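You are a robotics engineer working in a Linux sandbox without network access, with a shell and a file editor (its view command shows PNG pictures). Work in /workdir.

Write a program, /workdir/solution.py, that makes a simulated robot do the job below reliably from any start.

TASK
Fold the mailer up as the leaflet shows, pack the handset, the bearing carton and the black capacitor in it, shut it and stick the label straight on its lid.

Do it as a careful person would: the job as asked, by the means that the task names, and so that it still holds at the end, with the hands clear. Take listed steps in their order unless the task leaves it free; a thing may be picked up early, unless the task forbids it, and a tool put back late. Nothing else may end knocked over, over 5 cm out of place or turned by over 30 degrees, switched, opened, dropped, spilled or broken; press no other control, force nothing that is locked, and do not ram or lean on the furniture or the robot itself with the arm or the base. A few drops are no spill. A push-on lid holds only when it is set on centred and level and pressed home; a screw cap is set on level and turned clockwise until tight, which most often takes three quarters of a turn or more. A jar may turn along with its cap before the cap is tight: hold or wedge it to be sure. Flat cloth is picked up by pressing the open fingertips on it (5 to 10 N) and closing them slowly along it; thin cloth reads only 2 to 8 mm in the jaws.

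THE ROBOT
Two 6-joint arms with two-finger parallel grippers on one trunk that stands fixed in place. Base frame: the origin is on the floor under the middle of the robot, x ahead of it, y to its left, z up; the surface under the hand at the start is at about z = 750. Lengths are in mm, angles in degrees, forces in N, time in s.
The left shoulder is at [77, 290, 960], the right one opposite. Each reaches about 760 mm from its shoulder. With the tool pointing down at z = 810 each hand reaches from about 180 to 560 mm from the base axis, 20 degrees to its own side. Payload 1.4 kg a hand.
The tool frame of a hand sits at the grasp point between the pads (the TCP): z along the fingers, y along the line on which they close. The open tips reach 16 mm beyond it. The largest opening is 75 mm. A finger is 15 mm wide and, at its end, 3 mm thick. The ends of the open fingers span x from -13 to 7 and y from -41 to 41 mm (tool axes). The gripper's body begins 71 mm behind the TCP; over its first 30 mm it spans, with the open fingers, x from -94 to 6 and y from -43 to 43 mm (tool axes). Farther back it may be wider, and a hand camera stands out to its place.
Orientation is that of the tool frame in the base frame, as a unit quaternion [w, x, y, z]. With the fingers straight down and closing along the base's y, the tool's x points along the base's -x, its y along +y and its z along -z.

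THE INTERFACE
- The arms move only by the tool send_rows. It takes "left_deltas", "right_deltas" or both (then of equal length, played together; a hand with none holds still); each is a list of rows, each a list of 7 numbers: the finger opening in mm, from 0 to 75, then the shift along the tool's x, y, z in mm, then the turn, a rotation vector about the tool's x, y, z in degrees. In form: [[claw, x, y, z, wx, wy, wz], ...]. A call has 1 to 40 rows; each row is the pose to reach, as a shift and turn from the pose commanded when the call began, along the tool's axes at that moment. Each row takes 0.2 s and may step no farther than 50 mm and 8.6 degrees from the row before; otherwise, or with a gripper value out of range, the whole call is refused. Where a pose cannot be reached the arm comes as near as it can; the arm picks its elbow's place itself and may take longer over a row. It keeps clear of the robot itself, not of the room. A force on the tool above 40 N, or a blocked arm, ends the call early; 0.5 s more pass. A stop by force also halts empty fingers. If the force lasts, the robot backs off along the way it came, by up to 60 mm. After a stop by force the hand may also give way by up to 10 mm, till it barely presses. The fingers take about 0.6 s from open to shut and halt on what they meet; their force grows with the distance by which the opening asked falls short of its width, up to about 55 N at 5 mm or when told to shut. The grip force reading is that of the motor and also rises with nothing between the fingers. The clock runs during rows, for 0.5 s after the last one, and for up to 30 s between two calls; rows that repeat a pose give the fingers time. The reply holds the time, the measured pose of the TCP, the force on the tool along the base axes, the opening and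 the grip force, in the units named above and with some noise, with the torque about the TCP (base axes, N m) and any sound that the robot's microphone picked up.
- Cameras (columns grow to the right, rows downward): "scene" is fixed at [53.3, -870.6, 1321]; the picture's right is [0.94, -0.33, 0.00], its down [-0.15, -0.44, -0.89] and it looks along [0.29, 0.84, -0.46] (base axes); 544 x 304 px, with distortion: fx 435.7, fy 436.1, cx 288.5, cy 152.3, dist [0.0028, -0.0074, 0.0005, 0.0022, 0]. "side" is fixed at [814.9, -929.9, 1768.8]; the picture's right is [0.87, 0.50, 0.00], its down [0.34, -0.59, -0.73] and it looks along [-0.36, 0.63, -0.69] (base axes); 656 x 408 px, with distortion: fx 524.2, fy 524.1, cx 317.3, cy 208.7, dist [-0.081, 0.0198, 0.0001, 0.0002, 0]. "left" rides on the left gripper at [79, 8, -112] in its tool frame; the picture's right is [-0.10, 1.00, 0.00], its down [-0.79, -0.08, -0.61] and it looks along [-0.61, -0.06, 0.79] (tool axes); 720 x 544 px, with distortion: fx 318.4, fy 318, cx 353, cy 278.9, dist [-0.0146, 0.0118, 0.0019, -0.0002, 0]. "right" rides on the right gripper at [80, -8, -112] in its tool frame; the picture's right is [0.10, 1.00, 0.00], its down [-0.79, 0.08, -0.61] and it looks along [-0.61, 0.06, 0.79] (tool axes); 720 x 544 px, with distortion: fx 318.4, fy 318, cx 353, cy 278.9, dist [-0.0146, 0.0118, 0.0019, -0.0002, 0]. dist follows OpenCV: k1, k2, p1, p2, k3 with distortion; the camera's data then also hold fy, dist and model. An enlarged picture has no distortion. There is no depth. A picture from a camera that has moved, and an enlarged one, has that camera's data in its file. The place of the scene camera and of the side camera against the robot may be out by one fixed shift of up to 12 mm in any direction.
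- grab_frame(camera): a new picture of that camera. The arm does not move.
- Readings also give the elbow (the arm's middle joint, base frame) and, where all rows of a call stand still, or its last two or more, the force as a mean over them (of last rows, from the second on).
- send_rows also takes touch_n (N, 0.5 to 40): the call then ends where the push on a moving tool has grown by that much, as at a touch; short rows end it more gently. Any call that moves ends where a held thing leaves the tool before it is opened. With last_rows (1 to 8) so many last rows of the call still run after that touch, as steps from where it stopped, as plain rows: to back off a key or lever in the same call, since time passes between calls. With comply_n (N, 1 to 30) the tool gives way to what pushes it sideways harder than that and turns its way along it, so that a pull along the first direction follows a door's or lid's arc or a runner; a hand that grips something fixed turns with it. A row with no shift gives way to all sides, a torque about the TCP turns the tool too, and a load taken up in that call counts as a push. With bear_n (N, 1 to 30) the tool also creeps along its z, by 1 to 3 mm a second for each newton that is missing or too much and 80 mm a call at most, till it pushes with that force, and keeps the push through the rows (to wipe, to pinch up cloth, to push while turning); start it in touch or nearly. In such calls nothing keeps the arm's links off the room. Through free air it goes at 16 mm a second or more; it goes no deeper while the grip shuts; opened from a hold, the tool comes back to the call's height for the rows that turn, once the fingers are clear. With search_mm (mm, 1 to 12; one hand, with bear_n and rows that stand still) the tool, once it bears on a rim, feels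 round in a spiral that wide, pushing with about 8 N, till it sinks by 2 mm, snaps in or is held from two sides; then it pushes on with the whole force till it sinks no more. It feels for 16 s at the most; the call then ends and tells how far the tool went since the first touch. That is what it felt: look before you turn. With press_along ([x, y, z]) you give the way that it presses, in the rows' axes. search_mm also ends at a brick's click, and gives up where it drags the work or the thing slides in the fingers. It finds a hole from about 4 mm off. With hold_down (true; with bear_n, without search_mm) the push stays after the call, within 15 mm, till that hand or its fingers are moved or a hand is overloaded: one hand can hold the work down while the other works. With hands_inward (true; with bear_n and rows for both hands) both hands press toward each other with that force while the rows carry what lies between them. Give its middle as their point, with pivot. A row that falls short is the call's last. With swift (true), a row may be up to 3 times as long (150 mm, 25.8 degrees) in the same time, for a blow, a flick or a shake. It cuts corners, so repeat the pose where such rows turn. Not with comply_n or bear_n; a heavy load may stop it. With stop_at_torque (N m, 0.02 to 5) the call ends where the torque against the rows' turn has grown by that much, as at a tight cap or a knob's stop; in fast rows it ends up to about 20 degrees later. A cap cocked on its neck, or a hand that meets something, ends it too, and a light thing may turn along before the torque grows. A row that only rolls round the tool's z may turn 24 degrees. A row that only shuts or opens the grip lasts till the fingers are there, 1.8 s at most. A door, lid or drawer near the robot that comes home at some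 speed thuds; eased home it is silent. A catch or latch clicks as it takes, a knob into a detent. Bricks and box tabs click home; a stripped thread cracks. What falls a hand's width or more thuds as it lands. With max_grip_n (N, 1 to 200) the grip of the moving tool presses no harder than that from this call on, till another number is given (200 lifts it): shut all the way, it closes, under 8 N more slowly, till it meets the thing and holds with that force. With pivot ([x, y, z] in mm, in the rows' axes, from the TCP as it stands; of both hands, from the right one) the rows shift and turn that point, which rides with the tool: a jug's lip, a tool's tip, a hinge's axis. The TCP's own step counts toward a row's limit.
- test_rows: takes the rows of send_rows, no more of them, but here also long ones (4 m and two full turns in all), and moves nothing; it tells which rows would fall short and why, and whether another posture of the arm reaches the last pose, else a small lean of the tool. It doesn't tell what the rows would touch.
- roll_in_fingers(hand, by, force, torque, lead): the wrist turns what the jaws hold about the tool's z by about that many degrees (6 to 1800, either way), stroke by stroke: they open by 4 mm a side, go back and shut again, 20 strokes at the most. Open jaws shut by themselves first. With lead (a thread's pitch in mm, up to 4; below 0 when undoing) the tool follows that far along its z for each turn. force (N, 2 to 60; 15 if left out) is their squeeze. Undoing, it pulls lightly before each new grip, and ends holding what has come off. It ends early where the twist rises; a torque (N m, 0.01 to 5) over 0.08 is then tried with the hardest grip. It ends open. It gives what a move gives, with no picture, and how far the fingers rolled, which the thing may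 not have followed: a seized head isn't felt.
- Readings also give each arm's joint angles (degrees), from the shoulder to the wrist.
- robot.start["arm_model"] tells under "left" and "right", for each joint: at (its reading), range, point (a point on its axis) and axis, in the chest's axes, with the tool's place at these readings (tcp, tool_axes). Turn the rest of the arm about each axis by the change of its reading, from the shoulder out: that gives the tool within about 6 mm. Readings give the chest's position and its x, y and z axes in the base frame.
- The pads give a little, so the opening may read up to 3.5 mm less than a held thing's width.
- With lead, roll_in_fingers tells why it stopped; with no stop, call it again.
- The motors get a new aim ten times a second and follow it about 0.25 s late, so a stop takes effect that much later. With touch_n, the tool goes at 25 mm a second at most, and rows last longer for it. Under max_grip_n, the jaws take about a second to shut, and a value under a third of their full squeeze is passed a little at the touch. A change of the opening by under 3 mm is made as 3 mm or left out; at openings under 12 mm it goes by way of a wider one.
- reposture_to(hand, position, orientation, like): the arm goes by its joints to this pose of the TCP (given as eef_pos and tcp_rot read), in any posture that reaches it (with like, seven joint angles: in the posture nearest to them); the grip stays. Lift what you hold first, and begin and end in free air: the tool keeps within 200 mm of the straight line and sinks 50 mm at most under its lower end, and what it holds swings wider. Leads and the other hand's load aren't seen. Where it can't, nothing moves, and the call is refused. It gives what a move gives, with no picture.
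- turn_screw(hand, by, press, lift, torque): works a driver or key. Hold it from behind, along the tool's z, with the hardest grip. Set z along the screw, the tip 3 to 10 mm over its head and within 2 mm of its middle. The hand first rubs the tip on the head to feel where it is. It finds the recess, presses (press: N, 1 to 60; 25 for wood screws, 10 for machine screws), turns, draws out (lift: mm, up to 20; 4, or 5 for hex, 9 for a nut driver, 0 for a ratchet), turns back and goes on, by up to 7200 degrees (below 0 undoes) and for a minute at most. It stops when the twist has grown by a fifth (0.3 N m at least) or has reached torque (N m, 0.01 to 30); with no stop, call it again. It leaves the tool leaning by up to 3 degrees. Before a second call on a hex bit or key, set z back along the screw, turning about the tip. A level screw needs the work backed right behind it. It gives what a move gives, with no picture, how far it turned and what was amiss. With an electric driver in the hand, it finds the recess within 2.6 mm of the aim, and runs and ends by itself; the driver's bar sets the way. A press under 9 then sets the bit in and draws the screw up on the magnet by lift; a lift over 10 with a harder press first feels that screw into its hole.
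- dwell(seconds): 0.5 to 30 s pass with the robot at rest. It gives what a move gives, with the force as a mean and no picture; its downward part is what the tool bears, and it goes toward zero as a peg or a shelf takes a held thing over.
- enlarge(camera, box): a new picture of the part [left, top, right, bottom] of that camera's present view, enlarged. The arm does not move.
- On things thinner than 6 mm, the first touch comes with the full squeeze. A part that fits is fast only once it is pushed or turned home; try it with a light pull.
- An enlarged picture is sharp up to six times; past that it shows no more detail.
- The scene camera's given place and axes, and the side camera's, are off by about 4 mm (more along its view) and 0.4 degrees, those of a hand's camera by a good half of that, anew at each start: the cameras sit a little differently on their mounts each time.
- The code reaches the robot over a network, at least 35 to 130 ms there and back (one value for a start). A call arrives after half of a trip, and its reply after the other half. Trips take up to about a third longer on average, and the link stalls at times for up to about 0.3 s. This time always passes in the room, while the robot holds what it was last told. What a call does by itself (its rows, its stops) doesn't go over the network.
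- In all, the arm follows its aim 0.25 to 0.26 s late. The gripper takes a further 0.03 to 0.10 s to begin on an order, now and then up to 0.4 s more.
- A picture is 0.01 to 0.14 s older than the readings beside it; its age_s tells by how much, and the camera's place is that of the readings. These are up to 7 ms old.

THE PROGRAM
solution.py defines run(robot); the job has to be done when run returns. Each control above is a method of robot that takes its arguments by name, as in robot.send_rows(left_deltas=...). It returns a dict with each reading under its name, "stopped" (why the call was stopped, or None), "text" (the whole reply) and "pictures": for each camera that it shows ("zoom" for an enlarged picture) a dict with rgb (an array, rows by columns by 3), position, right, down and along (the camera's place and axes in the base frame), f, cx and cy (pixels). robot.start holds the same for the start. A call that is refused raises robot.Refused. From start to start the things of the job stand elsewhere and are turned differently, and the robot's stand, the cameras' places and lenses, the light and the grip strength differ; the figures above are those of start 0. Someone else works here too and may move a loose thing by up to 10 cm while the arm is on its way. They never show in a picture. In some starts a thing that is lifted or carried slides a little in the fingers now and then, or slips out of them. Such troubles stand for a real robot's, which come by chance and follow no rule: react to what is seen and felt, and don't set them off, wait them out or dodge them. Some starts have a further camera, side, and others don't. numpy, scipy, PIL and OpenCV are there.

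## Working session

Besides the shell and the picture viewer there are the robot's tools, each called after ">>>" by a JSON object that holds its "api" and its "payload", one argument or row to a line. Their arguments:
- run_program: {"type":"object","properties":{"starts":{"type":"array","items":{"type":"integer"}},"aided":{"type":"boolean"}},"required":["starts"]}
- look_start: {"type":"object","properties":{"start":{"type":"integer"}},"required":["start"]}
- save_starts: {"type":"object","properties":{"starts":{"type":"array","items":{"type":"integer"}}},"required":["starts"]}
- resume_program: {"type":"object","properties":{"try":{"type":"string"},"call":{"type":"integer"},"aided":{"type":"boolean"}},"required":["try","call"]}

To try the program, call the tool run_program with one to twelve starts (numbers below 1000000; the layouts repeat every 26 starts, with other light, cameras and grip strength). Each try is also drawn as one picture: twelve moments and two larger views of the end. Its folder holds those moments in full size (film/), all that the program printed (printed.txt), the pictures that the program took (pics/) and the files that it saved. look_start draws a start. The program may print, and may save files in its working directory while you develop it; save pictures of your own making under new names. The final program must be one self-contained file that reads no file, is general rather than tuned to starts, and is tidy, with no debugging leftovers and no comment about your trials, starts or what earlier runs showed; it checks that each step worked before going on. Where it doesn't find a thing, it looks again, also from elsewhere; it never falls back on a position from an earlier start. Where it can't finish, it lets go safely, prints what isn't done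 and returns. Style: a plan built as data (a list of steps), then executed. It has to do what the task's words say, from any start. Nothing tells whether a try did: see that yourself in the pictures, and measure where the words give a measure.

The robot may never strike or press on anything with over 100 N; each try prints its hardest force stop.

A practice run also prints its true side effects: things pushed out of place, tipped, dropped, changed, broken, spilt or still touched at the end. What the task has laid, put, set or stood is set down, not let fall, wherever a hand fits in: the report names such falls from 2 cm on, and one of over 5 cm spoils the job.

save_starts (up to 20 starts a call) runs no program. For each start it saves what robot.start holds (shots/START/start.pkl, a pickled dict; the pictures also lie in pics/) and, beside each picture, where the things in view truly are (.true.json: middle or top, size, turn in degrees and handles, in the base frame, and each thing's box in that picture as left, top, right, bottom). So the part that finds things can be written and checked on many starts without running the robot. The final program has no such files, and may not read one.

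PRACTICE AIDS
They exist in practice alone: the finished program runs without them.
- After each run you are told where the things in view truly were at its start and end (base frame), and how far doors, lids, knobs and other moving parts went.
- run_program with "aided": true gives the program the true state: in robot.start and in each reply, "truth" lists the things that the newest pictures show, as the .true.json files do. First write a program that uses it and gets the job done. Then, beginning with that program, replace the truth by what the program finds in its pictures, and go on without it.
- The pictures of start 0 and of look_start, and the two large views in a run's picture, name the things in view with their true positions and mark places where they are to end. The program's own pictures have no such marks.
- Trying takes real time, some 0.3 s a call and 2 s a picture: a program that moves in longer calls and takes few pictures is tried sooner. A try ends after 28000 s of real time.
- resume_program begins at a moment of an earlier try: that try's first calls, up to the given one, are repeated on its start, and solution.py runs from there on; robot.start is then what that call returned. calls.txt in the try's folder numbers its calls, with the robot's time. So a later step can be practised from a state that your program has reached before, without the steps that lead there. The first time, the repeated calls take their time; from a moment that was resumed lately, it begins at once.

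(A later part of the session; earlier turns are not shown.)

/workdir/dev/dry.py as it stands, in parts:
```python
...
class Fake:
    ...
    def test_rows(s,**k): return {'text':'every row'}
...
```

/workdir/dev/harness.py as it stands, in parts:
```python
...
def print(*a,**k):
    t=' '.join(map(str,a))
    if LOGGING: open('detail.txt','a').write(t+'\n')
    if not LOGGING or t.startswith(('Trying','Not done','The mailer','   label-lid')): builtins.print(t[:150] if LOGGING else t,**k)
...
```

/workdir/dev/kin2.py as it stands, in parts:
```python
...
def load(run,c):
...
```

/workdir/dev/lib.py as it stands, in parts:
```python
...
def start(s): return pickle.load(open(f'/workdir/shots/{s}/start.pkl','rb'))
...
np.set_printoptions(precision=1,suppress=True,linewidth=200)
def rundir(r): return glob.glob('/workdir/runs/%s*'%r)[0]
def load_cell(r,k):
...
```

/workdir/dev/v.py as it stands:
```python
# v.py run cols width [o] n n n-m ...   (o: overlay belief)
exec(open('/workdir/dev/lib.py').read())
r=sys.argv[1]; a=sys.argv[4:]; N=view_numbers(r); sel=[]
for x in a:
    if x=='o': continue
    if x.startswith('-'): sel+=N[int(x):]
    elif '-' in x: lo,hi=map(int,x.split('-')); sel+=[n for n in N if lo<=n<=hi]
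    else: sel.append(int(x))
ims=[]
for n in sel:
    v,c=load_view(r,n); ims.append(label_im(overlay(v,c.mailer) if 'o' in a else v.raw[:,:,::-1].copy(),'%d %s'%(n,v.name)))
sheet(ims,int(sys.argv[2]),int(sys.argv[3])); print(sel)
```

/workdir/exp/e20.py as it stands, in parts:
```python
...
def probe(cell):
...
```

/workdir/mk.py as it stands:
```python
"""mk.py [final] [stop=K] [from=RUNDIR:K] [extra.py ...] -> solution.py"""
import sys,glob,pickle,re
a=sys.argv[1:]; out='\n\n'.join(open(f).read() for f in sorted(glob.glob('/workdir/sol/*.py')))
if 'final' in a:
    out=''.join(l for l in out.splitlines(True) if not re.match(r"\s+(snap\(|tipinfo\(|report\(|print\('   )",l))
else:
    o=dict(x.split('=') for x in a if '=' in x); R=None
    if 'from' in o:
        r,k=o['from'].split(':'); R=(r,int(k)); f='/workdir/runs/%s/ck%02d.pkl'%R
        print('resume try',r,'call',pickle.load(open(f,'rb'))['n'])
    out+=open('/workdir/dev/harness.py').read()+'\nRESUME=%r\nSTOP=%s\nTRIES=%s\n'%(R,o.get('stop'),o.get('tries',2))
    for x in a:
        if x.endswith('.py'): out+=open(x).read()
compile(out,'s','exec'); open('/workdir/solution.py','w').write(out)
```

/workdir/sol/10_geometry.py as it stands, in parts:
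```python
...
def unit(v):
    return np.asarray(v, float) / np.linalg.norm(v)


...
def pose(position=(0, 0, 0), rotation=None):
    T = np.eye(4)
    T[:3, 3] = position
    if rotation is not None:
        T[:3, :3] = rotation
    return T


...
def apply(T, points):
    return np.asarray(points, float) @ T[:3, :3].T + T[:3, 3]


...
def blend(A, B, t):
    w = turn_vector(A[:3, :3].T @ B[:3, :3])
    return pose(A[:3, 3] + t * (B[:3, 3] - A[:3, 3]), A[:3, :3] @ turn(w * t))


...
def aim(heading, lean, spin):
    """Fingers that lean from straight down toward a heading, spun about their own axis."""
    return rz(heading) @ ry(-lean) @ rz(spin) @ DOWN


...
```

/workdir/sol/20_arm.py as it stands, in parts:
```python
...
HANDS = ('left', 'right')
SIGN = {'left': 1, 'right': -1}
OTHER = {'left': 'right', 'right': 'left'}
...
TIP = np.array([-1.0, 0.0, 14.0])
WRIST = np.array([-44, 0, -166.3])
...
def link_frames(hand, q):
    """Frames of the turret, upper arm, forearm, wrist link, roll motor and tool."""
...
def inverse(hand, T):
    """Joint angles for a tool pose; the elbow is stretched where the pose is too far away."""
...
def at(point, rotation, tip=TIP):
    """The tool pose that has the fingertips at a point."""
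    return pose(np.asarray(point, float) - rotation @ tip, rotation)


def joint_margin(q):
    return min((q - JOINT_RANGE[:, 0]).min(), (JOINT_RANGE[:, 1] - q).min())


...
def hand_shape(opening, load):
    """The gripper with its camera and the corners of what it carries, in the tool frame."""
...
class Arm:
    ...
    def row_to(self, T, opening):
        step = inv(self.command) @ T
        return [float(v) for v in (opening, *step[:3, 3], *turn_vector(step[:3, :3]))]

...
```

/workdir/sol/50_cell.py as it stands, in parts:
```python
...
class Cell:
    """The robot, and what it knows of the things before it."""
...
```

```bash
cd /workdir; for s in 1 11 17; do echo "--- $s"; sed -n '/== 11 raise_back/,/== 13/p' runs/077_start$s/detail.txt | cut -c1-210 | head -36; done
```

```text
--- 1
== 11 raise_back_wall  (call 198)
   [205 t226 regrasped] M [427.3  -4.7 762.8] yaw -0.5 (true [426.8  -1.8 763. ] -0 tilt 0) front 26/27 back 64/? lid 6/5 LW 27/9
   [205 ] l tip(m) [ 99.6 104.6 120.4] miss [ 1.   1.2 -1.5] F [ 1.4  1.1 -0.3] w 1.3
   [205 ] r tip(m) [-27.1 -61.9   0.1] miss [7.  1.8 5.2] F [-4.1 -2.9 14.6] w 0.0
   [208 t229 pin leaves] M [427.3  -4.7 762.8] yaw -0.5 (true [426.8  -1.8 763. ] 1 tilt 0) front 26/27 back 125/133 lid 6/? LW 27/-1
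   [208 ] l tip(m) [-31.2 103.8  97.1] miss [8.6 2.3 2.8] F [2.4 0.6 0.6] w 1.3
   [208 ] r tip(m) [-27.1 -61.8  -0. ] miss [7.  1.7 5.3] F [-5.1 -3.7 16.1] w 0.0
   [214 t235 unpinned] M [427.3  -4.7 762.8] yaw -0.5 (true [427.8  -1.8 763. ] 1 tilt 0) front 26/27 back 153/? lid 6/-4 LW 27/-1
   [219 t239 over] M [427.3  -4.7 762.8] yaw -0.5 (true [428.8  -0.8 763. ] 1 tilt 0) front 26/27 back 153/? lid 6/15 LBE 0/-10 LW 27/-10
   [219 ] l tip(m) [-56.6 104.5  61. ] miss [-1.5  1.3 -4.1] F [ 1.6 -0.7  2.7] w 1.3
   [232 t255 real 89 cpu 2] M [431.9  -6.1 762.8] yaw 3.2 (true [430.8  -5.8 763. ] 4 tilt 0) front 26/? back 86/? lid 6/4 LW 3/2
== 12 raise_front_wall  (call 232)
   TEXT 247 stopped in row 5 (right hand): the force on the tool passed its limit at 40 N (the readings are from after the stop); the commanded pose is now the measured one 
FAILED Trouble('stopped in row 5 (right hand): the force on the tool passed its limit at 40 N (the readings are from after the stop); the commanded pose is now the measured one') ['raise_front_wall:1908', 'fold
   [247 ] l tip(m) [28.3 35.7  6.1] miss [0. 0. 0.] F [-0.8  1.3 -0.2] w 0.0
   [247 ] r tip(m) [-111.5  -52.6    3.5] miss [0. 0. 0.] F [0.3 0.9 0.4] w 0.0
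   [251 t276 fail] M [431.9  -6.1 762.8] yaw 3.2 (true [431.8  -5.8 763. ] 3 tilt 0) front 26/27 back 86/86 lid 6/4 LW 3/2
Trying to fold the front wall up: stopped in row 5 (right hand): the force on the tool passed its limit at 40 N (the readings are from after the stop); the commanded pose is now the measured one
   [275 t290 recovered] M [439.2  -5.6 763.2] yaw 4.5 (true [435.8  -4.8 763. ] 5 tilt 0) front 24/28 back 86/? lid 6/4 LW 3/2
== 12 raise_front_wall  (call 275)
   [310 t320 pushed] M [439.2  -5.6 763.2] yaw 4.5 (true [436.8  -4.9 763. ] 5 tilt 0) front 147/143 back 86/84 lid 6/? LFE 0/-9 LW 3/? RFE 0/-9
   [319 t330 swept] M [437.1  -4.8 762.1] yaw 4.6 (true [436.8  -4.9 763. ] 5 tilt 0) front 83/84 back 83/84 lid 6/4 LW 3/2
   [327 t336 real 108 cpu 5] M [438.3  -5.  762.8] yaw 4.6 (true [436.8  -4.9 763. ] 5 tilt 0) front 83/84 back 83/? lid 6/4 LW 3/2
== 13 hold_box right (call 327)
--- 11
== 11 raise_back_wall  (call 202)
   [209 t226 regrasped] M [431.6  41.9 762.8] yaw -0.7 (true [434.1  45.7 763. ] -0 tilt 0) front 28/27 back 64/? lid 4/4 LW 27/11
   [209 ] l tip(m) [102.1 108.8 117.5] miss [-0.6 -2.4 -1.3] F [-0.7  1.8  1.4] w 1.2
   [209 ] r tip(m) [-25.5 -61.7   0.7] miss [5.4 1.5 4.7] F [-4.5 -2.8 16. ] w 0.0
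   [212 t230 pin leaves] M [431.6  41.9 762.8] yaw -0.7 (true [434.1  45.7 763. ] -0 tilt 0) front 28/27 back 125/131 lid 4/? LW 27/11
   [212 ] l tip(m) [-27.8 109.7  92.6] miss [ 4.2 -3.3  3.6] F [0.  6.  5.6] w 1.2
   [212 ] r tip(m) [-25.4 -61.7   0.6] miss [5.3 1.5 4.8] F [-5.4 -4.4 16.6] w 0.0
   [218 t236 unpinned] M [431.6  41.9 762.8] yaw -0.7 (true [433.1  41.7 763. ] -1 tilt 0) front 28/? back 153/? lid 4/-4 LW 27/11
   [223 t240 over] M [431.6  41.9 762.8] yaw -0.7 (true [432.1  41.7 763. ] -0 tilt 0) front 28/27 back 153/? lid 4/12 LBE 0/-11 LW 27/-9
   [223 ] l tip(m) [-52.8 107.   62.3] miss [-2.2 -0.5 -4.4] F [-0.2  0.7  1.9] w 1.2
   [236 t255 real 93 cpu 1] M [440.6  38.9 762.9] yaw 3.4 (true [440.1  39.7 763. ] 4 tilt 0) front 28/? back 84/? lid 4/1 LBE 0/-3 LW 4/2 RBE 0/-3
== 12 raise_front_wall  (call 236)
   TEXT 251 stopped in row 5 (right hand): the force on the tool passed its limit at 40 N (the readings are from after the stop); the commanded pose is now the measured one 
FAILED Trouble('stopped in row 5 (right hand): the force on the tool passed its limit at 40 N (the readings are from after the stop); the commanded pose is now the measured one') ['raise_front_wall:1908', 'fold
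   [251 ] l tip(m) [27.6 37.6  5.7] miss [0. 0. 0.] F [-0.5 -0.1  0.3] w 0.0
   [251 ] r tip(m) [-110.3  -53.9    4.9] miss [0. 0. 0.] F [-0.4  0.9  0.1] w 0.0
   [255 t276 fail] M [440.6  38.9 762.9] yaw 3.4 (true [441.1  39.7 763. ] 4 tilt 0) front 28/27 back 84/86 lid 4/1 LBE 0/-3 LW 4/2
Trying to fold the front wall up: stopped in row 5 (right hand): the force on the tool passed its limit at 40 N (the readings are from after the stop); the commanded pose is now the measured one
   [279 t290 recovered] M [446.1  38.6 763.2] yaw 4.2 (true [444.1  40.7 763. ] 5 tilt 0) front 24/29 back 84/? lid 4/1 LW 4/2
== 12 raise_front_wall  (call 279)
   [310 t316 pushed] M [446.1  38.6 763.2] yaw 4.2 (true [445.1  39.7 763. ] 5 tilt 0) front 147/144 back 84/84 lid 4/? LFE 0/-12 LBE 0/-3 LW 4/? RFE 0/-12 RBE 0/-3
   [319 t325 swept] M [445.4  38.3 762.4] yaw 4.2 (true [445.1  39.7 763. ] 5 tilt 0) front 83/84 back 82/84 lid 4/1 LBE 0/-3 LW 4/2 RFE 3/-0
   [327 t330 real 95 cpu 5] M [445.6  38.3 762.8] yaw 4.3 (true [445.1  39.7 763. ] 5 tilt 0) front 85/84 back 82/? lid 4/1 LW 4/2
== 13 hold_box right (call 327)
--- 17
== 11 raise_back_wall  (call 241)
   [248 t249 regrasped] M [429.1  -1.2 762.8] yaw -0.5 (true [432.2   3.1 763. ] 2 tilt 0) front 27/28 back 64/? lid 5/2 LW 27/9
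   [248 ] l tip(m) [101.3 105.9 120. ] miss [ 1.  -0.1 -1.7] F [-1.   0.8 -0.3] w 1.1
   [248 ] r tip(m) [-24.7 -62.1  -0.9] miss [4.6 2.1 6.2] F [-4.6 -1.8 15.1] w 0.0
   [251 t253 pin leaves] M [429.1  -1.2 762.8] yaw -0.5 (true [432.2   3.1 763. ] 2 tilt 0) front 27/28 back 125/134 lid 5/? LW 27/-1
   [251 ] l tip(m) [-28.7 104.1  95.9] miss [7.4 2.1 5.2] F [ 0.1 -1.   1.8] w 1.5
   [251 ] r tip(m) [-24.5 -61.8  -1. ] miss [4.4 1.8 6.3] F [-4.2 -2.1 13.8] w 0.0
   [257 t259 unpinned] M [429.1  -1.2 762.8] yaw -0.5 (true [431.2   3.2 763. ] 1 tilt 0) front 27/28 back 153/? lid 5/-5 LW 27/-1
   [262 t262 over] M [429.1  -1.2 762.8] yaw -0.5 (true [431.2   5.2 763. ] 1 tilt 0) front 27/28 back 153/? lid 5/13 LBE 0/-10 LW 27/-9
   [262 ] l tip(m) [-54.6 105.9  61.1] miss [-2.7 -0.1 -2.5] F [-0.7  1.4  6.5] w 1.5
   [275 t278 real 89 cpu 1] M [435.8   1.9 762.8] yaw 4.0 (true [435.2   2.1 763. ] 4 tilt 0) front 27/? back 86/? lid 3/1 LW 3/2
== 12 raise_front_wall  (call 275)
   [307 t308 pushed] M [435.8   1.9 762.8] yaw 4.0 (true [440.2   0.1 763. ] 7 tilt 0) front 147/121 back 86/85 lid 3/? LW 3/?
   [316 t318 swept] M [440.6  -1.2 762.3] yaw 7.2 (true [440.2   0.1 763. ] 7 tilt 0) front 68/70 back 85/85 lid 3/1 LW 3/2
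   [336 t333 pushed] M [440.6  -1.2 762.3] yaw 7.2 (true [450.2  -3.  763. ] 13 tilt 0) front 153/78 back 85/84 lid 3/? LW 3/?
   [345 t343 swept] M [451.5  -4.2 762.3] yaw 13.4 (true [451.2  -4.  763. ] 14 tilt 0) front 68/70 back 82/83 lid 3/1 LW 3/2 RFE 4/1
   [365 t357 pushed] M [451.5  -4.2 762.3] yaw 13.4 (true [454.2  -3.  763. ] 15 tilt 0) front 159/109 back 82/83 lid 3/? LW 3/? RFE 4/1
   [374 t367 swept] M [455.1  -4.4 762.4] yaw 15.5 (true [455.2  -4.  763. ] 16 tilt 0) front 68/70 back 82/83 lid 3/1 LW 3/2 RFE 4/1
FAILED Trouble('the front does not stay folded') ['raise_front_wall:1908', 'fold_over:1564']
   [374 ] l tip(m) [21.  39.6  2.2] miss [-5.5 -0.6  3.3] F [-3.5  1.7 18.3] w 0.0
   [374 ] r tip(m) [-107.6  -88.7  138.2] miss [0.4 1.7 1.7] F [ 0.5 -0.7 -1.6] w 0.0
   [378 t367 fail] M [455.1  -4.4 762.4] yaw 15.5 (true [455.2  -4.  763. ] 16 tilt 0) front 68/70 back 82/83 lid 3/1 LW 3/2 RFE 4/1
Trying to fold the front wall up: the front does not stay folded
   [398 t378 recovered] M [454.4  -4.3 762.9] yaw 15.6 (true [454.2  -3.  763. ] 16 tilt 0) front 69/70 back 82/? lid 3/1 LW 3/2 RFE 4/1
== 12 raise_front_wall  (call 398)
   [424 t398 pushed] M [454.4  -4.3 762.9] yaw 15.6 (true [454.2  -3.  763. ] 16 tilt 0) front 147/141 back 82/82 lid 3/? LFE 2/-5 LW 3/? RFE 4/-5
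   [433 t408 swept] M [454.7  -4.1 762.3] yaw 15.7 (true [454.2  -3.  763. ] 16 tilt 0) front 81/82 back 81/82 lid 3/1 LW 3/2
   [441 t413 real 71 cpu 5] M [454.7  -3.6 762.8] yaw 15.6 (true [454.2  -3.  763. ] 16 tilt 0) front 82/82 back 81/? lid 3/1 LW 3/2
== 13 hold_box right (call 441)
```

```bash
cd /workdir && grep -h "^FAILED" runs/077_start*/detail.txt | grep "out of reach" | cut -c1-520 | head -7; python3 dev/v.py 077_start1 2 480 o 248-251; ls exp | head -30
```

```text
FAILED Trouble('a move is out of reach: right hand would fall short: row 9 (row 9: the arm would meet the other arm; short by 18.0 mm and 1.0 degrees; no clear posture reaches the last pose from here; it does with the tool turned by [13.0, -8.0, 1.0] degrees about the base axes)') ['slide_to_edge:1703', 'come_down:1369', 'approach:1117', 'travel:1103', 'drive:1035']
FAILED Trouble('a move is out of reach: left hand would fall short: row 17, 18, 19, 20, 21, 22, 23, 24, 25, 26 (row 17: the arm would meet the other arm; short by 4.0 mm and 0.0 degrees; no clear posture reaches the last pose from here; it does with the tool turned by [-12.0, -5.0, -7.0] degrees about the base axes)') ['roll_side:2064', 'seat_tabs:2008', 'insist:1450', 'glide:1062', 'drive:1035']
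FAILED Trouble('a move is out of reach: right hand would fall short: row 16, 17 (row 16: the arm would meet the other arm; short by 36.0 mm and 7.0 degrees; no clear posture reaches the last pose from here; it does with the tool turned by [12.0, -3.0, 8.0] degrees about the base axes)') ['slide_to_edge:1704', 'come_down:1369', 'approach:1117', 'travel:1103', 'drive:1035']
FAILED Trouble('a move is out of reach: right hand would fall short: row 8, 9 (row 8: the arm would meet the other arm; short by 30.0 mm and 5.0 degrees; no clear posture reaches the last pose from here; it does with the tool turned by [15.0, -25.0, 8.0] degrees about the base axes)') ['slide_to_edge:1704', 'come_down:1369', 'approach:1117', 'travel:1103', 'drive:1035']
FAILED Trouble('a move is out of reach: right hand would fall short: row 8, 9 (row 8: the arm would meet the other arm; short by 29.0 mm and 5.0 degrees; no clear posture reaches the last pose from here; it does with the tool turned by [15.0, -25.0, 8.0] degrees about the base axes)') ['slide_to_edge:1704', 'come_down:1369', 'approach:1117', 'travel:1103', 'drive:1035']
FAILED Trouble("a move is out of reach: right hand would fall short: row 13 (row 13: the arm would meet the robot's body; short by 9.0 mm and 2.0 degrees; no clear posture reaches the last pose from here)") ['tip_blank:1728', 'come_down:1369', 'approach:1117', 'travel:1103', 'drive:1035']
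FAILED Trouble('a move is out of reach: right hand would fall short: row 15, 16, 17 (row 15: the arm would meet the other arm; short by 37.0 mm and 6.0 degrees; no clear posture reaches the last pose from here)') ['slide_to_edge:1703', 'come_down:1369', 'approach:1117', 'travel:1103', 'drive:1035']
84_astride.py.txt
adrift.py
e1.py
e10.py
e11.py
e12.py
e13.py
e2.py
e20.py
e21.py
e22.py
e23.py
e24.py
e25.py
e3.py
e30.py
e4.py
e5.py
e6.py
e7.py
e8.py
e9.py
lablib.py
p1.py
s1.pyTraceback (most recent call last):
  File "/workdir/dev/v.py", line 12, in <module>
    sheet(ims,int(sys.argv[2]),int(sys.argv[3])); print(sel)
    ~~~~~^^^^^^^^^^^^^^^^^^^^^^^^^^^^^^^^^^^^^^^
  File "<string>", line 34, in sheet
    return _nx.concatenate(arrs, 0, dtype=dtype, casting=casting)
           ~~~~~~~~~~~~~~~^^^^^^^^^^^^^^^^^^^^^^^^^^^^^^^^^^^^^^^
ValueError: need at least one array to concatenate
```

View /workdir/dev/m.png

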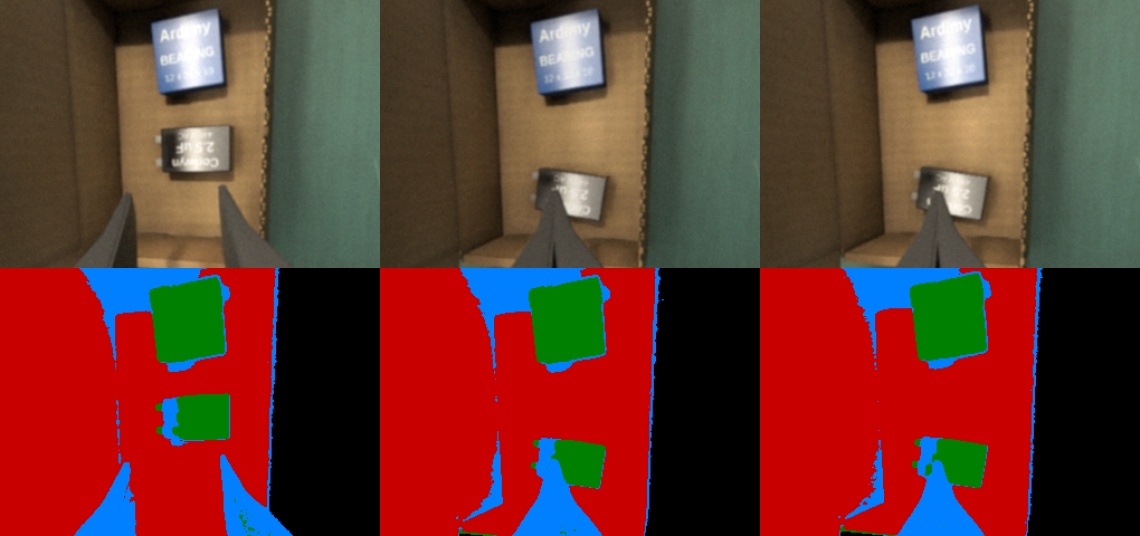

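```bash
cd /workdir && sed -i "s|def rundir(r): return glob.glob('/workdir/runs/%s\*'%r)\[0\]|def rundir(r): return sorted(glob.glob('/workdir/runs/%s*'%r),key=len)[0]|" dev/lib.py && python3 dev/v.py 077_start1 2 480 o 248-251
cat > exp/probe.py <<'E'
def run(robot):
    import pickle,time
    cell=Cell(robot); A=cell.arms; rng=np.random.default_rng(int(abs(robot.start['left_eef_pos'][0])*100)); out=[]
    def sample(h,lo,hi):
        while True:
            T=at(rng.uniform(lo,hi),aim(rng.uniform(-180,180),rng.uniform(0,75),rng.uniform(-180,180)))
            q=inverse(h,T)
            if joint_margin(q)>4 and apply(T,hand_shape(0,()).vertices)[:,2].min()>760: return T
    def ok(h,T): return joint_margin(inverse(h,T))>2
    for n in range(700):
        h=HANDS[n%2]; o=OTHER[h]; body=n%7<2; w={k:float(rng.choice([0,0,0,40,75])) for k in HANDS}
        for _ in range(2000):
            if body:
                To=at((330,400*SIGN[o],950),aim(0,10,0)); E=sample(h,(150,-200,765),(330,250,980)); d=unit(rng.normal((1,.3*SIGN[h],.5),.4))
                if apply(E,hand_shape(0,()).vertices)[:,0].min()>150: continue
            else:
                To=sample(o,(260,-170,765),(540,200,930)); p=apply(To,TIP); E=sample(h,p-(90,70,60),p+(90,70,60)); d=unit(rng.normal((0,SIGN[h],.1),.4))
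                if np.linalg.norm(apply(E,WRIST)-apply(To,WRIST))>rng.uniform(120,300): continue
            P=[pose(d*4.5*(37-k))@E for k in range(38)]
            if all(ok(h,T) for T in P[::6]): break
        park_=lambda k:at((330,300*SIGN[k],980),aim(0,0,0))
        rows={h+'_deltas':[A[h].row_to(T,w[h]) for T in [park_(h),P[0]]+P],o+'_deltas':[A[o].row_to(T,w[o]) for T in [park_(o)]+[To]*39]}
        try: t=robot.test_rows(**rows)['text']
        except robot.Refused as e: t='REFUSED '+str(e)
        out.append((h,P,To,w,t))
    pickle.dump(out,open('probe.pkl','wb')); print(len(out))
E
python3 mk.py exp/probe.py
```

```text
[248, 249, 250, 251]
```

View /workdir/dev/m.png

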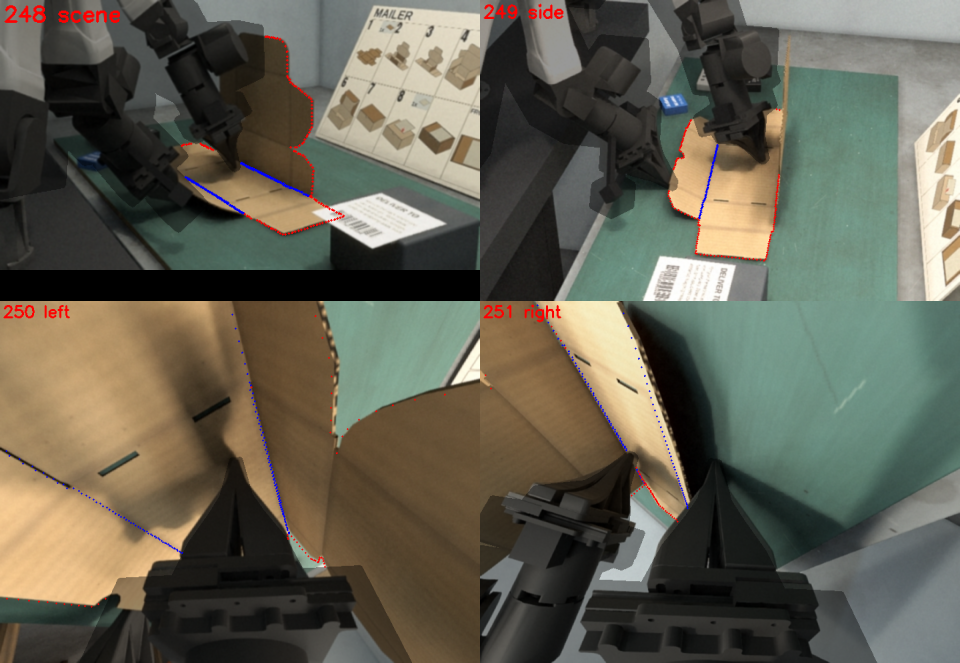

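>>> {"api": "run_program", "payload": {
  "starts": [0,1,2],
  "aided": true
}}

```text
start 0: the program ran to its end; ended at 58 s after 700 calls; force stops 0; side effects: none; picture: runs/078_start0/film.png
truly, at the start (base frame, mm): mailer middle [337.0, -90.0, 763.0], turned -90.0 degrees; handset middle [257.0, 289.0, 770.0], turned 30.0 degrees; mailer inside top [341.0, -90.0, 764.0], turned -90.0 degrees; bearing carton middle [340.0, 298.0, 770.0], turned -171.0 degrees; black capacitor middle [414.0, 258.0, 771.0], turned 12.0 degrees; label middle [377.0, -410.0, 837.0], turned -90.0 degrees; mailer left inner wall middle [337.0, 93.0, 763.0], turned to -0.0 degrees (shut 90.0, open 0.0); mailer left wall top middle [337.0, 60.0, 763.0], turned to -0.0 degrees (shut 90.0, open 0.0); mailer left outer wall middle [337.0, 27.0, 763.0], turned to 0.0 degrees (shut 90.0, open 0.0); mailer left front ear middle [252.0, 18.0, 763.0], turned to -0.0 degrees (shut 90.0, open 0.0); mailer front wall middle [250.0, -90.0, 763.0], turned to 0.0 degrees (shut 90.0, open 0.0); mailer left back ear middle [422.0, 18.0, 763.0], turned to 0.0 degrees (shut 90.0, open 0.0); mailer right front ear middle [252.0, -198.0, 763.0], turned to -0.0 degrees (shut 90.0, open 0.0); mailer right outer wall middle [337.0, -207.0, 763.0], turned to 0.0 degrees (shut 90.0, open 0.0); mailer right wall top middle [337.0, -240.0, 763.0], turned to -0.0 degrees (shut 90.0, open 0.0); mailer back wall middle [424.0, -90.0, 763.0], turned to -0.0 degrees (shut 90.0, open 0.0)
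truly, at the end (base frame, mm): mailer middle [337.0, -90.0, 763.0], turned -90.0 degrees; handset middle [257.0, 289.0, 770.0], turned 30.0 degrees; mailer inside top [341.0, -90.0, 764.0], turned -90.0 degrees; bearing carton middle [340.0, 298.0, 770.0], turned -171.0 degrees; black capacitor middle [414.0, 258.0, 771.0], turned 12.0 degrees; label middle [377.0, -410.0, 837.0], turned -90.0 degrees; mailer left inner wall middle [337.0, 93.0, 763.0], turned to -0.0 degrees (shut 90.0, open 0.0); mailer left wall top middle [337.0, 60.0, 763.0], turned to -0.0 degrees (shut 90.0, open 0.0); mailer left outer wall middle [337.0, 27.0, 763.0], turned to 0.0 degrees (shut 90.0, open 0.0); mailer left front ear middle [252.0, 18.0, 763.0], turned to -0.0 degrees (shut 90.0, open 0.0); mailer front wall middle [250.0, -90.0, 763.0], turned to 0.0 degrees (shut 90.0, open 0.0); mailer left back ear middle [422.0, 18.0, 763.0], turned to 0.0 degrees (shut 90.0, open 0.0); mailer right front ear middle [252.0, -198.0, 763.0], turned to -0.0 degrees (shut 90.0, open 0.0); mailer right outer wall middle [337.0, -207.0, 763.0], turned to 0.0 degrees (shut 90.0, open 0.0); mailer right wall top middle [337.0, -240.0, 763.0], turned to -0.0 degrees (shut 90.0, open 0.0); mailer back wall middle [424.0, -90.0, 763.0], turned to -0.0 degrees (shut 90.0, open 0.0)
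truly, parts that move: mailer left inner wall turns from 90 (shut) to 0 (open) degrees: -0 at the start, -0 to -0 on the way, -0 at the end; mailer left wall top turns from 90 (shut) to 0 (open) degrees: -0 at the start, -0 to -0 on the way, -0 at the end; mailer left outer wall turns from 90 (shut) to 0 (open) degrees: 0 at the start, 0 to 0 on the way, 0 at the end; mailer left front ear turns from 90 (shut) to 0 (open) degrees: -0 at the start, -0 to -0 on the way, -0 at the end; mailer front wall turns from 90 (shut) to 0 (open) degrees: 0 at the start, 0 to 0 on the way, 0 at the end; mailer left back ear turns from 90 (shut) to 0 (open) degrees: 0 at the start, 0 to 0 on the way, 0 at the end; mailer right front ear turns from 90 (shut) to 0 (open) degrees: -0 at the start, -0 to -0 on the way, -0 at the end; mailer right outer wall turns from 90 (shut) to 0 (open) degrees: 0 at the start, 0 to 0 on the way, 0 at the end
700

start 1: the program ran to its end; ended at 97 s after 700 calls; force stops 0; side effects: none; picture: runs/078_start1/film.png
truly, at the start (base frame, mm): mailer middle [387.0, -48.0, 763.0], turned -90.0 degrees; handset middle [478.0, 202.0, 770.0], turned -55.0 degrees; mailer inside top [391.0, -48.0, 764.0], turned -90.0 degrees; bearing carton middle [275.0, 178.0, 770.0], turned 119.0 degrees; black capacitor middle [408.0, 295.0, 771.0], turned 101.0 degrees; label middle [427.0, -368.0, 837.0], turned -90.0 degrees; label feeder middle [460.0, -368.0, 799.0], turned -90.0 degrees; mailer right inner wall middle [387.0, -231.0, 763.0], turned to -0.0 degrees (shut 90.0, open 0.0); mailer right wall top middle [387.0, -198.0, 763.0], turned to -0.0 degrees (shut 90.0, open 0.0); mailer right front ear middle [301.0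, -156.0, 763.0], turned to -0.0 degrees (shut 90.0, open 0.0); mailer right outer wall middle [387.0, -165.0, 763.0], turned to 0.0 degrees (shut 90.0, open 0.0); mailer left inner wall middle [387.0, 135.0, 763.0], turned to -0.0 degrees (shut 90.0, open 0.0); mailer right back ear middle [472.0, -156.0, 763.0], turned to 0.0 degrees (shut 90.0, open 0.0); mailer left wall top middle [387.0, 102.0, 763.0], turned to -0.0 degrees (shut 90.0, open 0.0); new armature middle [519.0, -760.0, 828.0], turned -90.0 degrees
truly, at the end (base frame, mm): mailer middle [387.0, -48.0, 763.0], turned -90.0 degrees; handset middle [478.0, 202.0, 770.0], turned -55.0 degrees; mailer inside top [391.0, -48.0, 764.0], turned -90.0 degrees; bearing carton middle [275.0, 178.0, 770.0], turned 119.0 degrees; black capacitor middle [408.0, 295.0, 771.0], turned 101.0 degrees; label middle [427.0, -368.0, 837.0], turned -90.0 degrees; label feeder middle [460.0, -368.0, 799.0], turned -90.0 degrees; mailer right inner wall middle [387.0, -231.0, 763.0], turned to -0.0 degrees (shut 90.0, open 0.0); mailer right wall top middle [387.0, -198.0, 763.0], turned to -0.0 degrees (shut 90.0, open 0.0); mailer right front ear middle [301.0, -156.0, 763.0], turned to -0.0 degrees (shut 90.0, open 0.0); mailer right outer wall middle [387.0, -165.0, 763.0], turned to 0.0 degrees (shut 90.0, open 0.0); mailer left inner wall middle [387.0, 135.0, 763.0], turned to -0.0 degrees (shut 90.0, open 0.0); mailer right back ear middle [472.0, -156.0, 763.0], turned to 0.0 degrees (shut 90.0, open 0.0); mailer left wall top middle [387.0, 102.0, 763.0], turned to -0.0 degrees (shut 90.0, open 0.0); new armature middle [519.0, -760.0, 828.0], turned -90.0 degrees
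truly, parts that move: mailer right inner wall turns from 90 (shut) to 0 (open) degrees: -0 at the start, -0 to -0 on the way, -0 at the end; mailer right wall top turns from 90 (shut) to 0 (open) degrees: -0 at the start, -0 to -0 on the way, -0 at the end; mailer right front ear turns from 90 (shut) to 0 (open) degrees: -0 at the start, -0 to -0 on the way, -0 at the end; mailer right outer wall turns from 90 (shut) to 0 (open) degrees: 0 at the start, 0 to 0 on the way, 0 at the end; mailer left inner wall turns from 90 (shut) to 0 (open) degrees: -0 at the start, -0 to -0 on the way, -0 at the end; mailer right back ear turns from 90 (shut) to 0 (open) degrees: 0 at the start, 0 to 0 on the way, 0 at the end; mailer left wall top turns from 90 (shut) to 0 (open) degrees: -0 at the start, -0 to -0 on the way, -0 at the end
700

start 2: the program ran to its end; ended at 71 s after 700 calls; force stops 0; side effects: none; picture: runs/078_start2/film.png
truly, at the start (base frame, mm): mailer middle [437.0, 60.0, 763.0], turned -90.0 degrees; handset middle [535.0, 362.0, 770.0], turned 74.0 degrees; mailer inside top [441.0, 60.0, 764.0], turned -90.0 degrees; bearing carton middle [411.0, 329.0, 770.0], turned -4.0 degrees; black capacitor middle [346.0, 245.0, 771.0], turned -116.0 degrees; label middle [477.0, -260.0, 837.0], turned -90.0 degrees; mailer right front ear middle [352.0, -48.0, 763.0], turned to -0.0 degrees (shut 90.0, open 0.0); mailer left front ear middle [352.0, 168.0, 763.0], turned to -0.0 degrees (shut 90.0, open 0.0); mailer front wall middle [350.0, 60.0, 763.0], turned to 0.0 degrees (shut 90.0, open 0.0); mailer left inner wall middle [437.0, 243.0, 763.0], turned to -0.0 degrees (shut 90.0, open 0.0); mailer left wall top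 middle [437.0, 210.0, 763.0], turned to -0.0 degrees (shut 90.0, open 0.0); mailer left outer wall middle [437.0, 177.0, 763.0], turned to 0.0 degrees (shut 90.0, open 0.0); mailer right outer wall middle [437.0, -57.0, 763.0], turned to 0.0 degrees (shut 90.0, open 0.0); mailer right wall top middle [437.0, -90.0, 763.0], turned to -0.0 degrees (shut 90.0, open 0.0); mailer right inner wall middle [437.0, -123.0, 763.0], turned to -0.0 degrees (shut 90.0, open 0.0); mailer left back ear middle [522.0, 168.0, 763.0], turned to 0.0 degrees (shut 90.0, open 0.0)
truly, at the end (base frame, mm): mailer middle [437.0, 60.0, 763.0], turned -90.0 degrees; handset middle [535.0, 362.0, 770.0], turned 74.0 degrees; mailer inside top [441.0, 60.0, 764.0], turned -90.0 degrees; bearing carton middle [411.0, 329.0, 770.0], turned -4.0 degrees; black capacitor middle [346.0, 245.0, 771.0], turned -116.0 degrees; label middle [477.0, -260.0, 837.0], turned -90.0 degrees; mailer right front ear middle [352.0, -48.0, 763.0], turned to -0.0 degrees (shut 90.0, open 0.0); mailer left front ear middle [352.0, 168.0, 763.0], turned to -0.0 degrees (shut 90.0, open 0.0); mailer front wall middle [350.0, 60.0, 763.0], turned to 0.0 degrees (shut 90.0, open 0.0); mailer left inner wall middle [437.0, 243.0, 763.0], turned to -0.0 degrees (shut 90.0, open 0.0); mailer left wall top middle [437.0, 210.0, 763.0], turned to -0.0 degrees (shut 90.0, open 0.0); mailer left outer wall middle [437.0, 177.0, 763.0], turned to 0.0 degrees (shut 90.0, open 0.0); mailer right outer wall middle [437.0, -57.0, 763.0], turned to 0.0 degrees (shut 90.0, open 0.0); mailer right wall top middle [437.0, -90.0, 763.0], turned to -0.0 degrees (shut 90.0, open 0.0); mailer right inner wall middle [437.0, -123.0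, 763.0], turned to -0.0 degrees (shut 90.0, open 0.0); mailer left back ear middle [522.0, 168.0, 763.0], turned to 0.0 degrees (shut 90.0, open 0.0)
truly, parts that move: mailer right front ear turns from 90 (shut) to 0 (open) degrees: -0 at the start, -0 to -0 on the way, -0 at the end; mailer left front ear turns from 90 (shut) to 0 (open) degrees: -0 at the start, -0 to -0 on the way, -0 at the end; mailer front wall turns from 90 (shut) to 0 (open) degrees: 0 at the start, 0 to 0 on the way, 0 at the end; mailer left inner wall turns from 90 (shut) to 0 (open) degrees: -0 at the start, -0 to -0 on the way, -0 at the end; mailer left wall top turns from 90 (shut) to 0 (open) degrees: -0 at the start, -0 to -0 on the way, -0 at the end; mailer left outer wall turns from 90 (shut) to 0 (open) degrees: 0 at the start, 0 to 0 on the way, 0 at the end; mailer right outer wall turns from 90 (shut) to 0 (open) degrees: 0 at the start, 0 to 0 on the way, 0 at the end; mailer right wall top turns from 90 (shut) to 0 (open) degrees: -0 at the start, -0 to -0 on the way, -0 at the end
700
```

```bash
cd /workdir && cat > dev/pr.py <<'E'
exec(open('/workdir/dev/lib.py').read())
from collections import Counter
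D=sum([pickle.load(open(f,'rb')) for f in sorted(glob.glob('/workdir/runs/078_*/probe.pkl'))],[])
C=Counter(); S=[]
for h,P,To,w,t in D:
    if t.startswith('REFUSED'): C[t[:60]]+=1; continue
    ms=re.findall(r'(left|right) hand would fall short: row ([\d, ]+) \(row \d+: ([^;)]*)',t)
    if not ms: C['free']+=1; S.append((h,P,To,w,None,'free')); continue
    first=min((int(m[1].split(',')[0]),m[0],m[2]) for m in ms)
    C[(first[0]>3,first[1]==h,first[2])]+=1
    if first[0]>3: S.append((h,P,To,w,first[0]-3,first[2]))
if __name__=='__main__':
    for k,v in C.most_common(): print(v,k)
    print(D[3][4][:600])
    pickle.dump(S,open('/workdir/dev/probe.pkl','wb'))
E
python3 dev/pr.py
```

```text
740 free
690 (True, True, 'the arm would meet the other arm')
248 (True, True, "the arm would meet the robot's body")
186 (False, False, 'the arm would meet the other arm')
130 (False, True, 'the arm would meet the other arm')
69 (False, True, "the arm would meet the robot's body")
22 (False, False, "the arm would meet the robot's body")
5 (False, True, 'joint 6 at its end (1 is at the shoulder')
4 (False, True, 'joint 4 at its end (1 is at the shoulder')
2 (False, False, 'joint 6 at its end (1 is at the shoulder')
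2 (False, False, 'joint 4 at its end (1 is at the shoulder')
1 (False, True, 'joint 4, 6 at its end (1 is at the shoulder')
1 (False, False, 'joint 3, 6 at its end (1 is at the shoulder')
right hand would fall short: row 30, 31, 32, 33, 34, 35, 36, 37, 38, 39, 40 (row 30: the arm would meet the other arm; short by 4.0 mm and 0.0 degrees; another posture of the arm reaches the last pose)
```

```bash
cd /workdir && cat > dev/pr2.py <<'E'
exec(open('/workdir/dev/lib.py').read())
S=pickle.load(open('/workdir/dev/probe.pkl','rb'))
def segd(p1,q1,p2,q2):
    a=np.linspace(p1,q1,25); b=np.linspace(p2,q2,25); return np.linalg.norm(a[:,None]-b,axis=2).min()
def segs(h,T):
    F=link_frames(h,inverse(h,T)); o=[f[:3,3] for f in F]
    return {'upper':(o[1],o[2]),'fore':(o[2],o[3]),'wrist':(o[3],o[4]),'motor':(o[4],apply(F[3],(74,0,-74))),'roll':(o[4],apply(T,(-44,0,-100))),'body':(apply(T,(-80,0,-86)),apply(T,(-8,0,-86))),'finger':(apply(T,(-30,0,-60)),apply(T,(0,0,10))),'cam':(apply(T,(60,0,-112)),apply(T,(90,0,-112)))}
from collections import defaultdict
R=defaultdict(list)
for h,P,To,w,k,why in S:
    if 'other arm' not in why: continue
    a,b=segs(h,blend(P[k-1],P[k],.5)),segs(OTHER[h],To)
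    rad=dict(upper=45,fore=40,wrist=35,motor=30,roll=33,body=35,finger=10,cam=20)
    d,n=min((segd(*a[i],*b[j])-rad[i]-rad[j],tuple(sorted((i,j)))) for i in a for j in b); R[n].append(d)
for n,v in sorted(R.items(),key=lambda x:-len(x[1])): print(n,len(v),np.percentile(v,[0,10,50,90,100]))
E
python3 dev/pr2.py
```

```text
('body', 'body') 168 [-65.8 -36.3 -14.2   1.   26.2]
('body', 'cam') 92 [-53.9 -47.2 -19.2  -1.7  13. ]
('body', 'motor') 87 [-21.3 -14.6  -1.2  32.8  40.6]
('motor', 'motor') 66 [-11.1  -8.   -0.    7.5  19.4]
('cam', 'motor') 52 [-24.3 -17.6  -8.3   1.3   4.8]
('fore', 'motor') 42 [-18.  -11.6   7.8  17.4  19.2]
('body', 'finger') 38 [-40.7 -17.9  -0.9  18.7  25. ]
('cam', 'roll') 28 [-51.4 -36.4 -20.3  -9.6   4.8]
('motor', 'wrist') 28 [-15.8  -8.1  -0.2   9.3  12.8]
('body', 'roll') 14 [-27.4 -13.  -10.4   2.9  22.6]
('cam', 'cam') 12 [-27.  -22.  -17.6   4.7  12.5]
('motor', 'roll') 10 [-7.4 -5.7 -0.8  0.6  2.7]
('cam', 'wrist') 10 [-24.4 -22.9 -15.3   0.8   3.8]
('body', 'wrist') 10 [-8.3 -3.2  6.4 26.9 34. ]
('cam', 'finger') 9 [-26.2 -12.9  -3.   22.7  33.1]
('body', 'fore') 5 [-0.2  1.6  8.  22.7 24.5]
('finger', 'motor') 4 [24.6 25.  28.7 38.  40.8]
('motor', 'upper') 4 [-11.3 -10.7  -9.1  -1.6   1.4]
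('finger', 'finger') 3 [-11.1 -11.  -10.3  16.3  22.9]
('cam', 'fore') 3 [-2.9 -0.3  9.8 13.6 14.6]
('fore', 'fore') 2 [-13.3 -10.7  -0.3  10.1  12.7]
('finger', 'roll') 2 [17.3 18.3 22.4 26.5 27.5]
('finger', 'wrist') 1 [36.6 36.6 36.6 36.6 36.6]
```

```bash
cd /workdir && cat > dev/pr3.py <<'E'
exec(open('/workdir/dev/lib.py').read())
S=pickle.load(open('/workdir/dev/probe.pkl','rb'))
init=[(1,0,0,z,45) for z in (130,200,264)]+[(2,x,0,z,38) for x,z in ((60,50),(110,60),(155,60),(200,60),(245,60))]+[(3,0,0,-37,33),(3,-20,0,-74,30),(3,30,0,-74,30),(3,55,0,-74,30),(3,80,0,-74,30),(3,50,0,-40,25)]+[(4,0,0,-30,30),(4,0,0,-55,30)]\
 +[(5,x,y,-88,22) for x in(-80,-44,-8) for y in (-28,28)]+[(5,80,0,-112,18),(5,40,0,-112,12)]+[(6,-45,0,-60,12),(6,-25,0,-35,10),(6,-5,0,0,8),(7,-45,0,-60,12),(7,-25,0,-35,10),(7,-5,0,0,8)]
init=np.array(init,float); L=init[:,0].astype(int); n=len(L)
def fr(h,T,w):
    F=list(link_frames(h,inverse(h,T))); s=SIGN[h]; M=np.diag([1,s,1,1.])
    return np.array([f@M for f in F+[F[5]@pose((0,s*w/2,0)),F[5]@pose((0,-s*w/2,0))]])
A,B,K=[],[],[]
for h,P,To,w,k,why in S:
    o=OTHER[h]
    if np.linalg.norm(apply(To,TIP)-(330,400*SIGN[o],950))<1: continue
    if 'other arm' in why: L_=[(blend(P[k-1],P[k],.5),1)]+[(P[j],0) for j in range(k-5,-1,-10)]
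    elif why=='free': L_=[(P[j],0) for j in (37,31,24)]
    else: continue
    for T,kk in L_: A.append(fr(h,T,w[h])); B.append(fr(o,To,w[o])); K.append(kk)
A,B,K=map(np.array,(A,B,K)); print(len(K),K.sum())
def ev(X,L,soft):
    c=np.c_[X[:,:3],np.ones(len(X))]; pa=np.einsum('nsij,sj->nsi',A[:,L,:3],c); pb=np.einsum('nsij,sj->nsi',B[:,L,:3],c)
    v=pa[:,:,None]-pb[:,None]; nv=np.linalg.norm(v,axis=3); d=nv-X[:,3][:,None]-X[:,3]; m=d.min((1,2))
    W=np.exp(-(d-m[:,None,None])/soft); W/=W.sum((1,2),keepdims=True); u=v/nv[...,None]*W[...,None]
    J=np.zeros((len(K),len(X),4)); J[...,:3]=np.einsum('nsi,nsij->nsj',u.sum(2),A[:,L,:3,:3])-np.einsum('nsi,nsij->nsj',u.sum(1),B[:,L,:3,:3]); J[...,3]=-W.sum(2)-W.sum(1)
    return m,J.reshape(len(K),-1),W
def fit(X,L,softs):
    for soft in softs:
        m,J,W=ev(X,L,soft); r=np.where(K==1,m,np.minimum(m-1,0)); w=((K==1)|(m<1))/(1+(r/max(4,soft*2))**2)
        X=X-np.linalg.solve(J.T*w@J+1.5*np.eye(X.size),J.T*w@r).reshape(X.shape); X[:,3]=X[:,3].clip(1,None)
    m,J,W=ev(X,L,.3); print(len(X),'boundary',np.percentile(m[K==1],[0,2,10,50,90,98,100]),'free',np.percentile(m[K==0],[0,.5,1,2]),flush=True)
    return X,m,W
if __name__=='__main__':
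    X,m,W=fit(init[:,1:].copy(),L,np.geomspace(8,.5,45))
    use=(W[K==1].sum((0,1))+W[K==1].sum((0,2)))
    for l,x,u in zip(L,X,use): print(l,x.round(),round(u))
    pickle.dump((X,L),open('/workdir/dev/sph.pkl','wb'))
E
time python3 dev/pr3.py
```

```text
3180 687
30 boundary [-12.4  -6.5  -3.6   0.8   8.6  15.1  28.1] free [-18.   -6.3  -3.4  -1.7]
1 [  9.  10. 125.  48.] 2
1 [  3.   2. 205.  44.] 0
1 [ -4. -27. 246.  41.] 2
2 [63.  4. 56. 28.] 0
2 [98.  4. 62. 15.] 0
2 [177. -31.  30.   6.] 8
2 [180. -36.  69.   6.] 3
2 [252. -40.  71.  15.] 55
3 [ -1. -36. -33.  13.] 72
3 [-13. -31. -84.   3.] 37
3 [ 23. -17. -86.  14.] 90
3 [ 75.  17. -88.  21.] 141
3 [ 72. -11. -84.  21.] 287
3 [ 72. -15. -53.  20.] 179
4 [  4. -27. -38.   7.] 47
4 [ 14.   1. -44.   5.] 18
5 [-101.  -44.  -72.    5.] 60
5 [-96.  50. -57.   5.] 51
5 [-35. -67. -72.   3.] 32
5 [-33.  46. -74.   2.] 8
5 [  4. -61. -63.   5.] 44
5 [ 15.  46. -71.   6.] 17
5 [  90.    2. -123.    9.] 92
5 [  27.   -1. -121.    5.] 29
6 [-74.  25. -26.   4.] 23
6 [-23.  -0. -20.   4.] 19
6 [-10.  13.  -0.   4.] 9
7 [-62. -27. -48.   1.] 10
7 [-18. -18. -23.   4.] 21
7 [ -0. -16.  15.   5.] 20
real	0m8.030s
user	0m11.474s
sys	0m1.091s
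```

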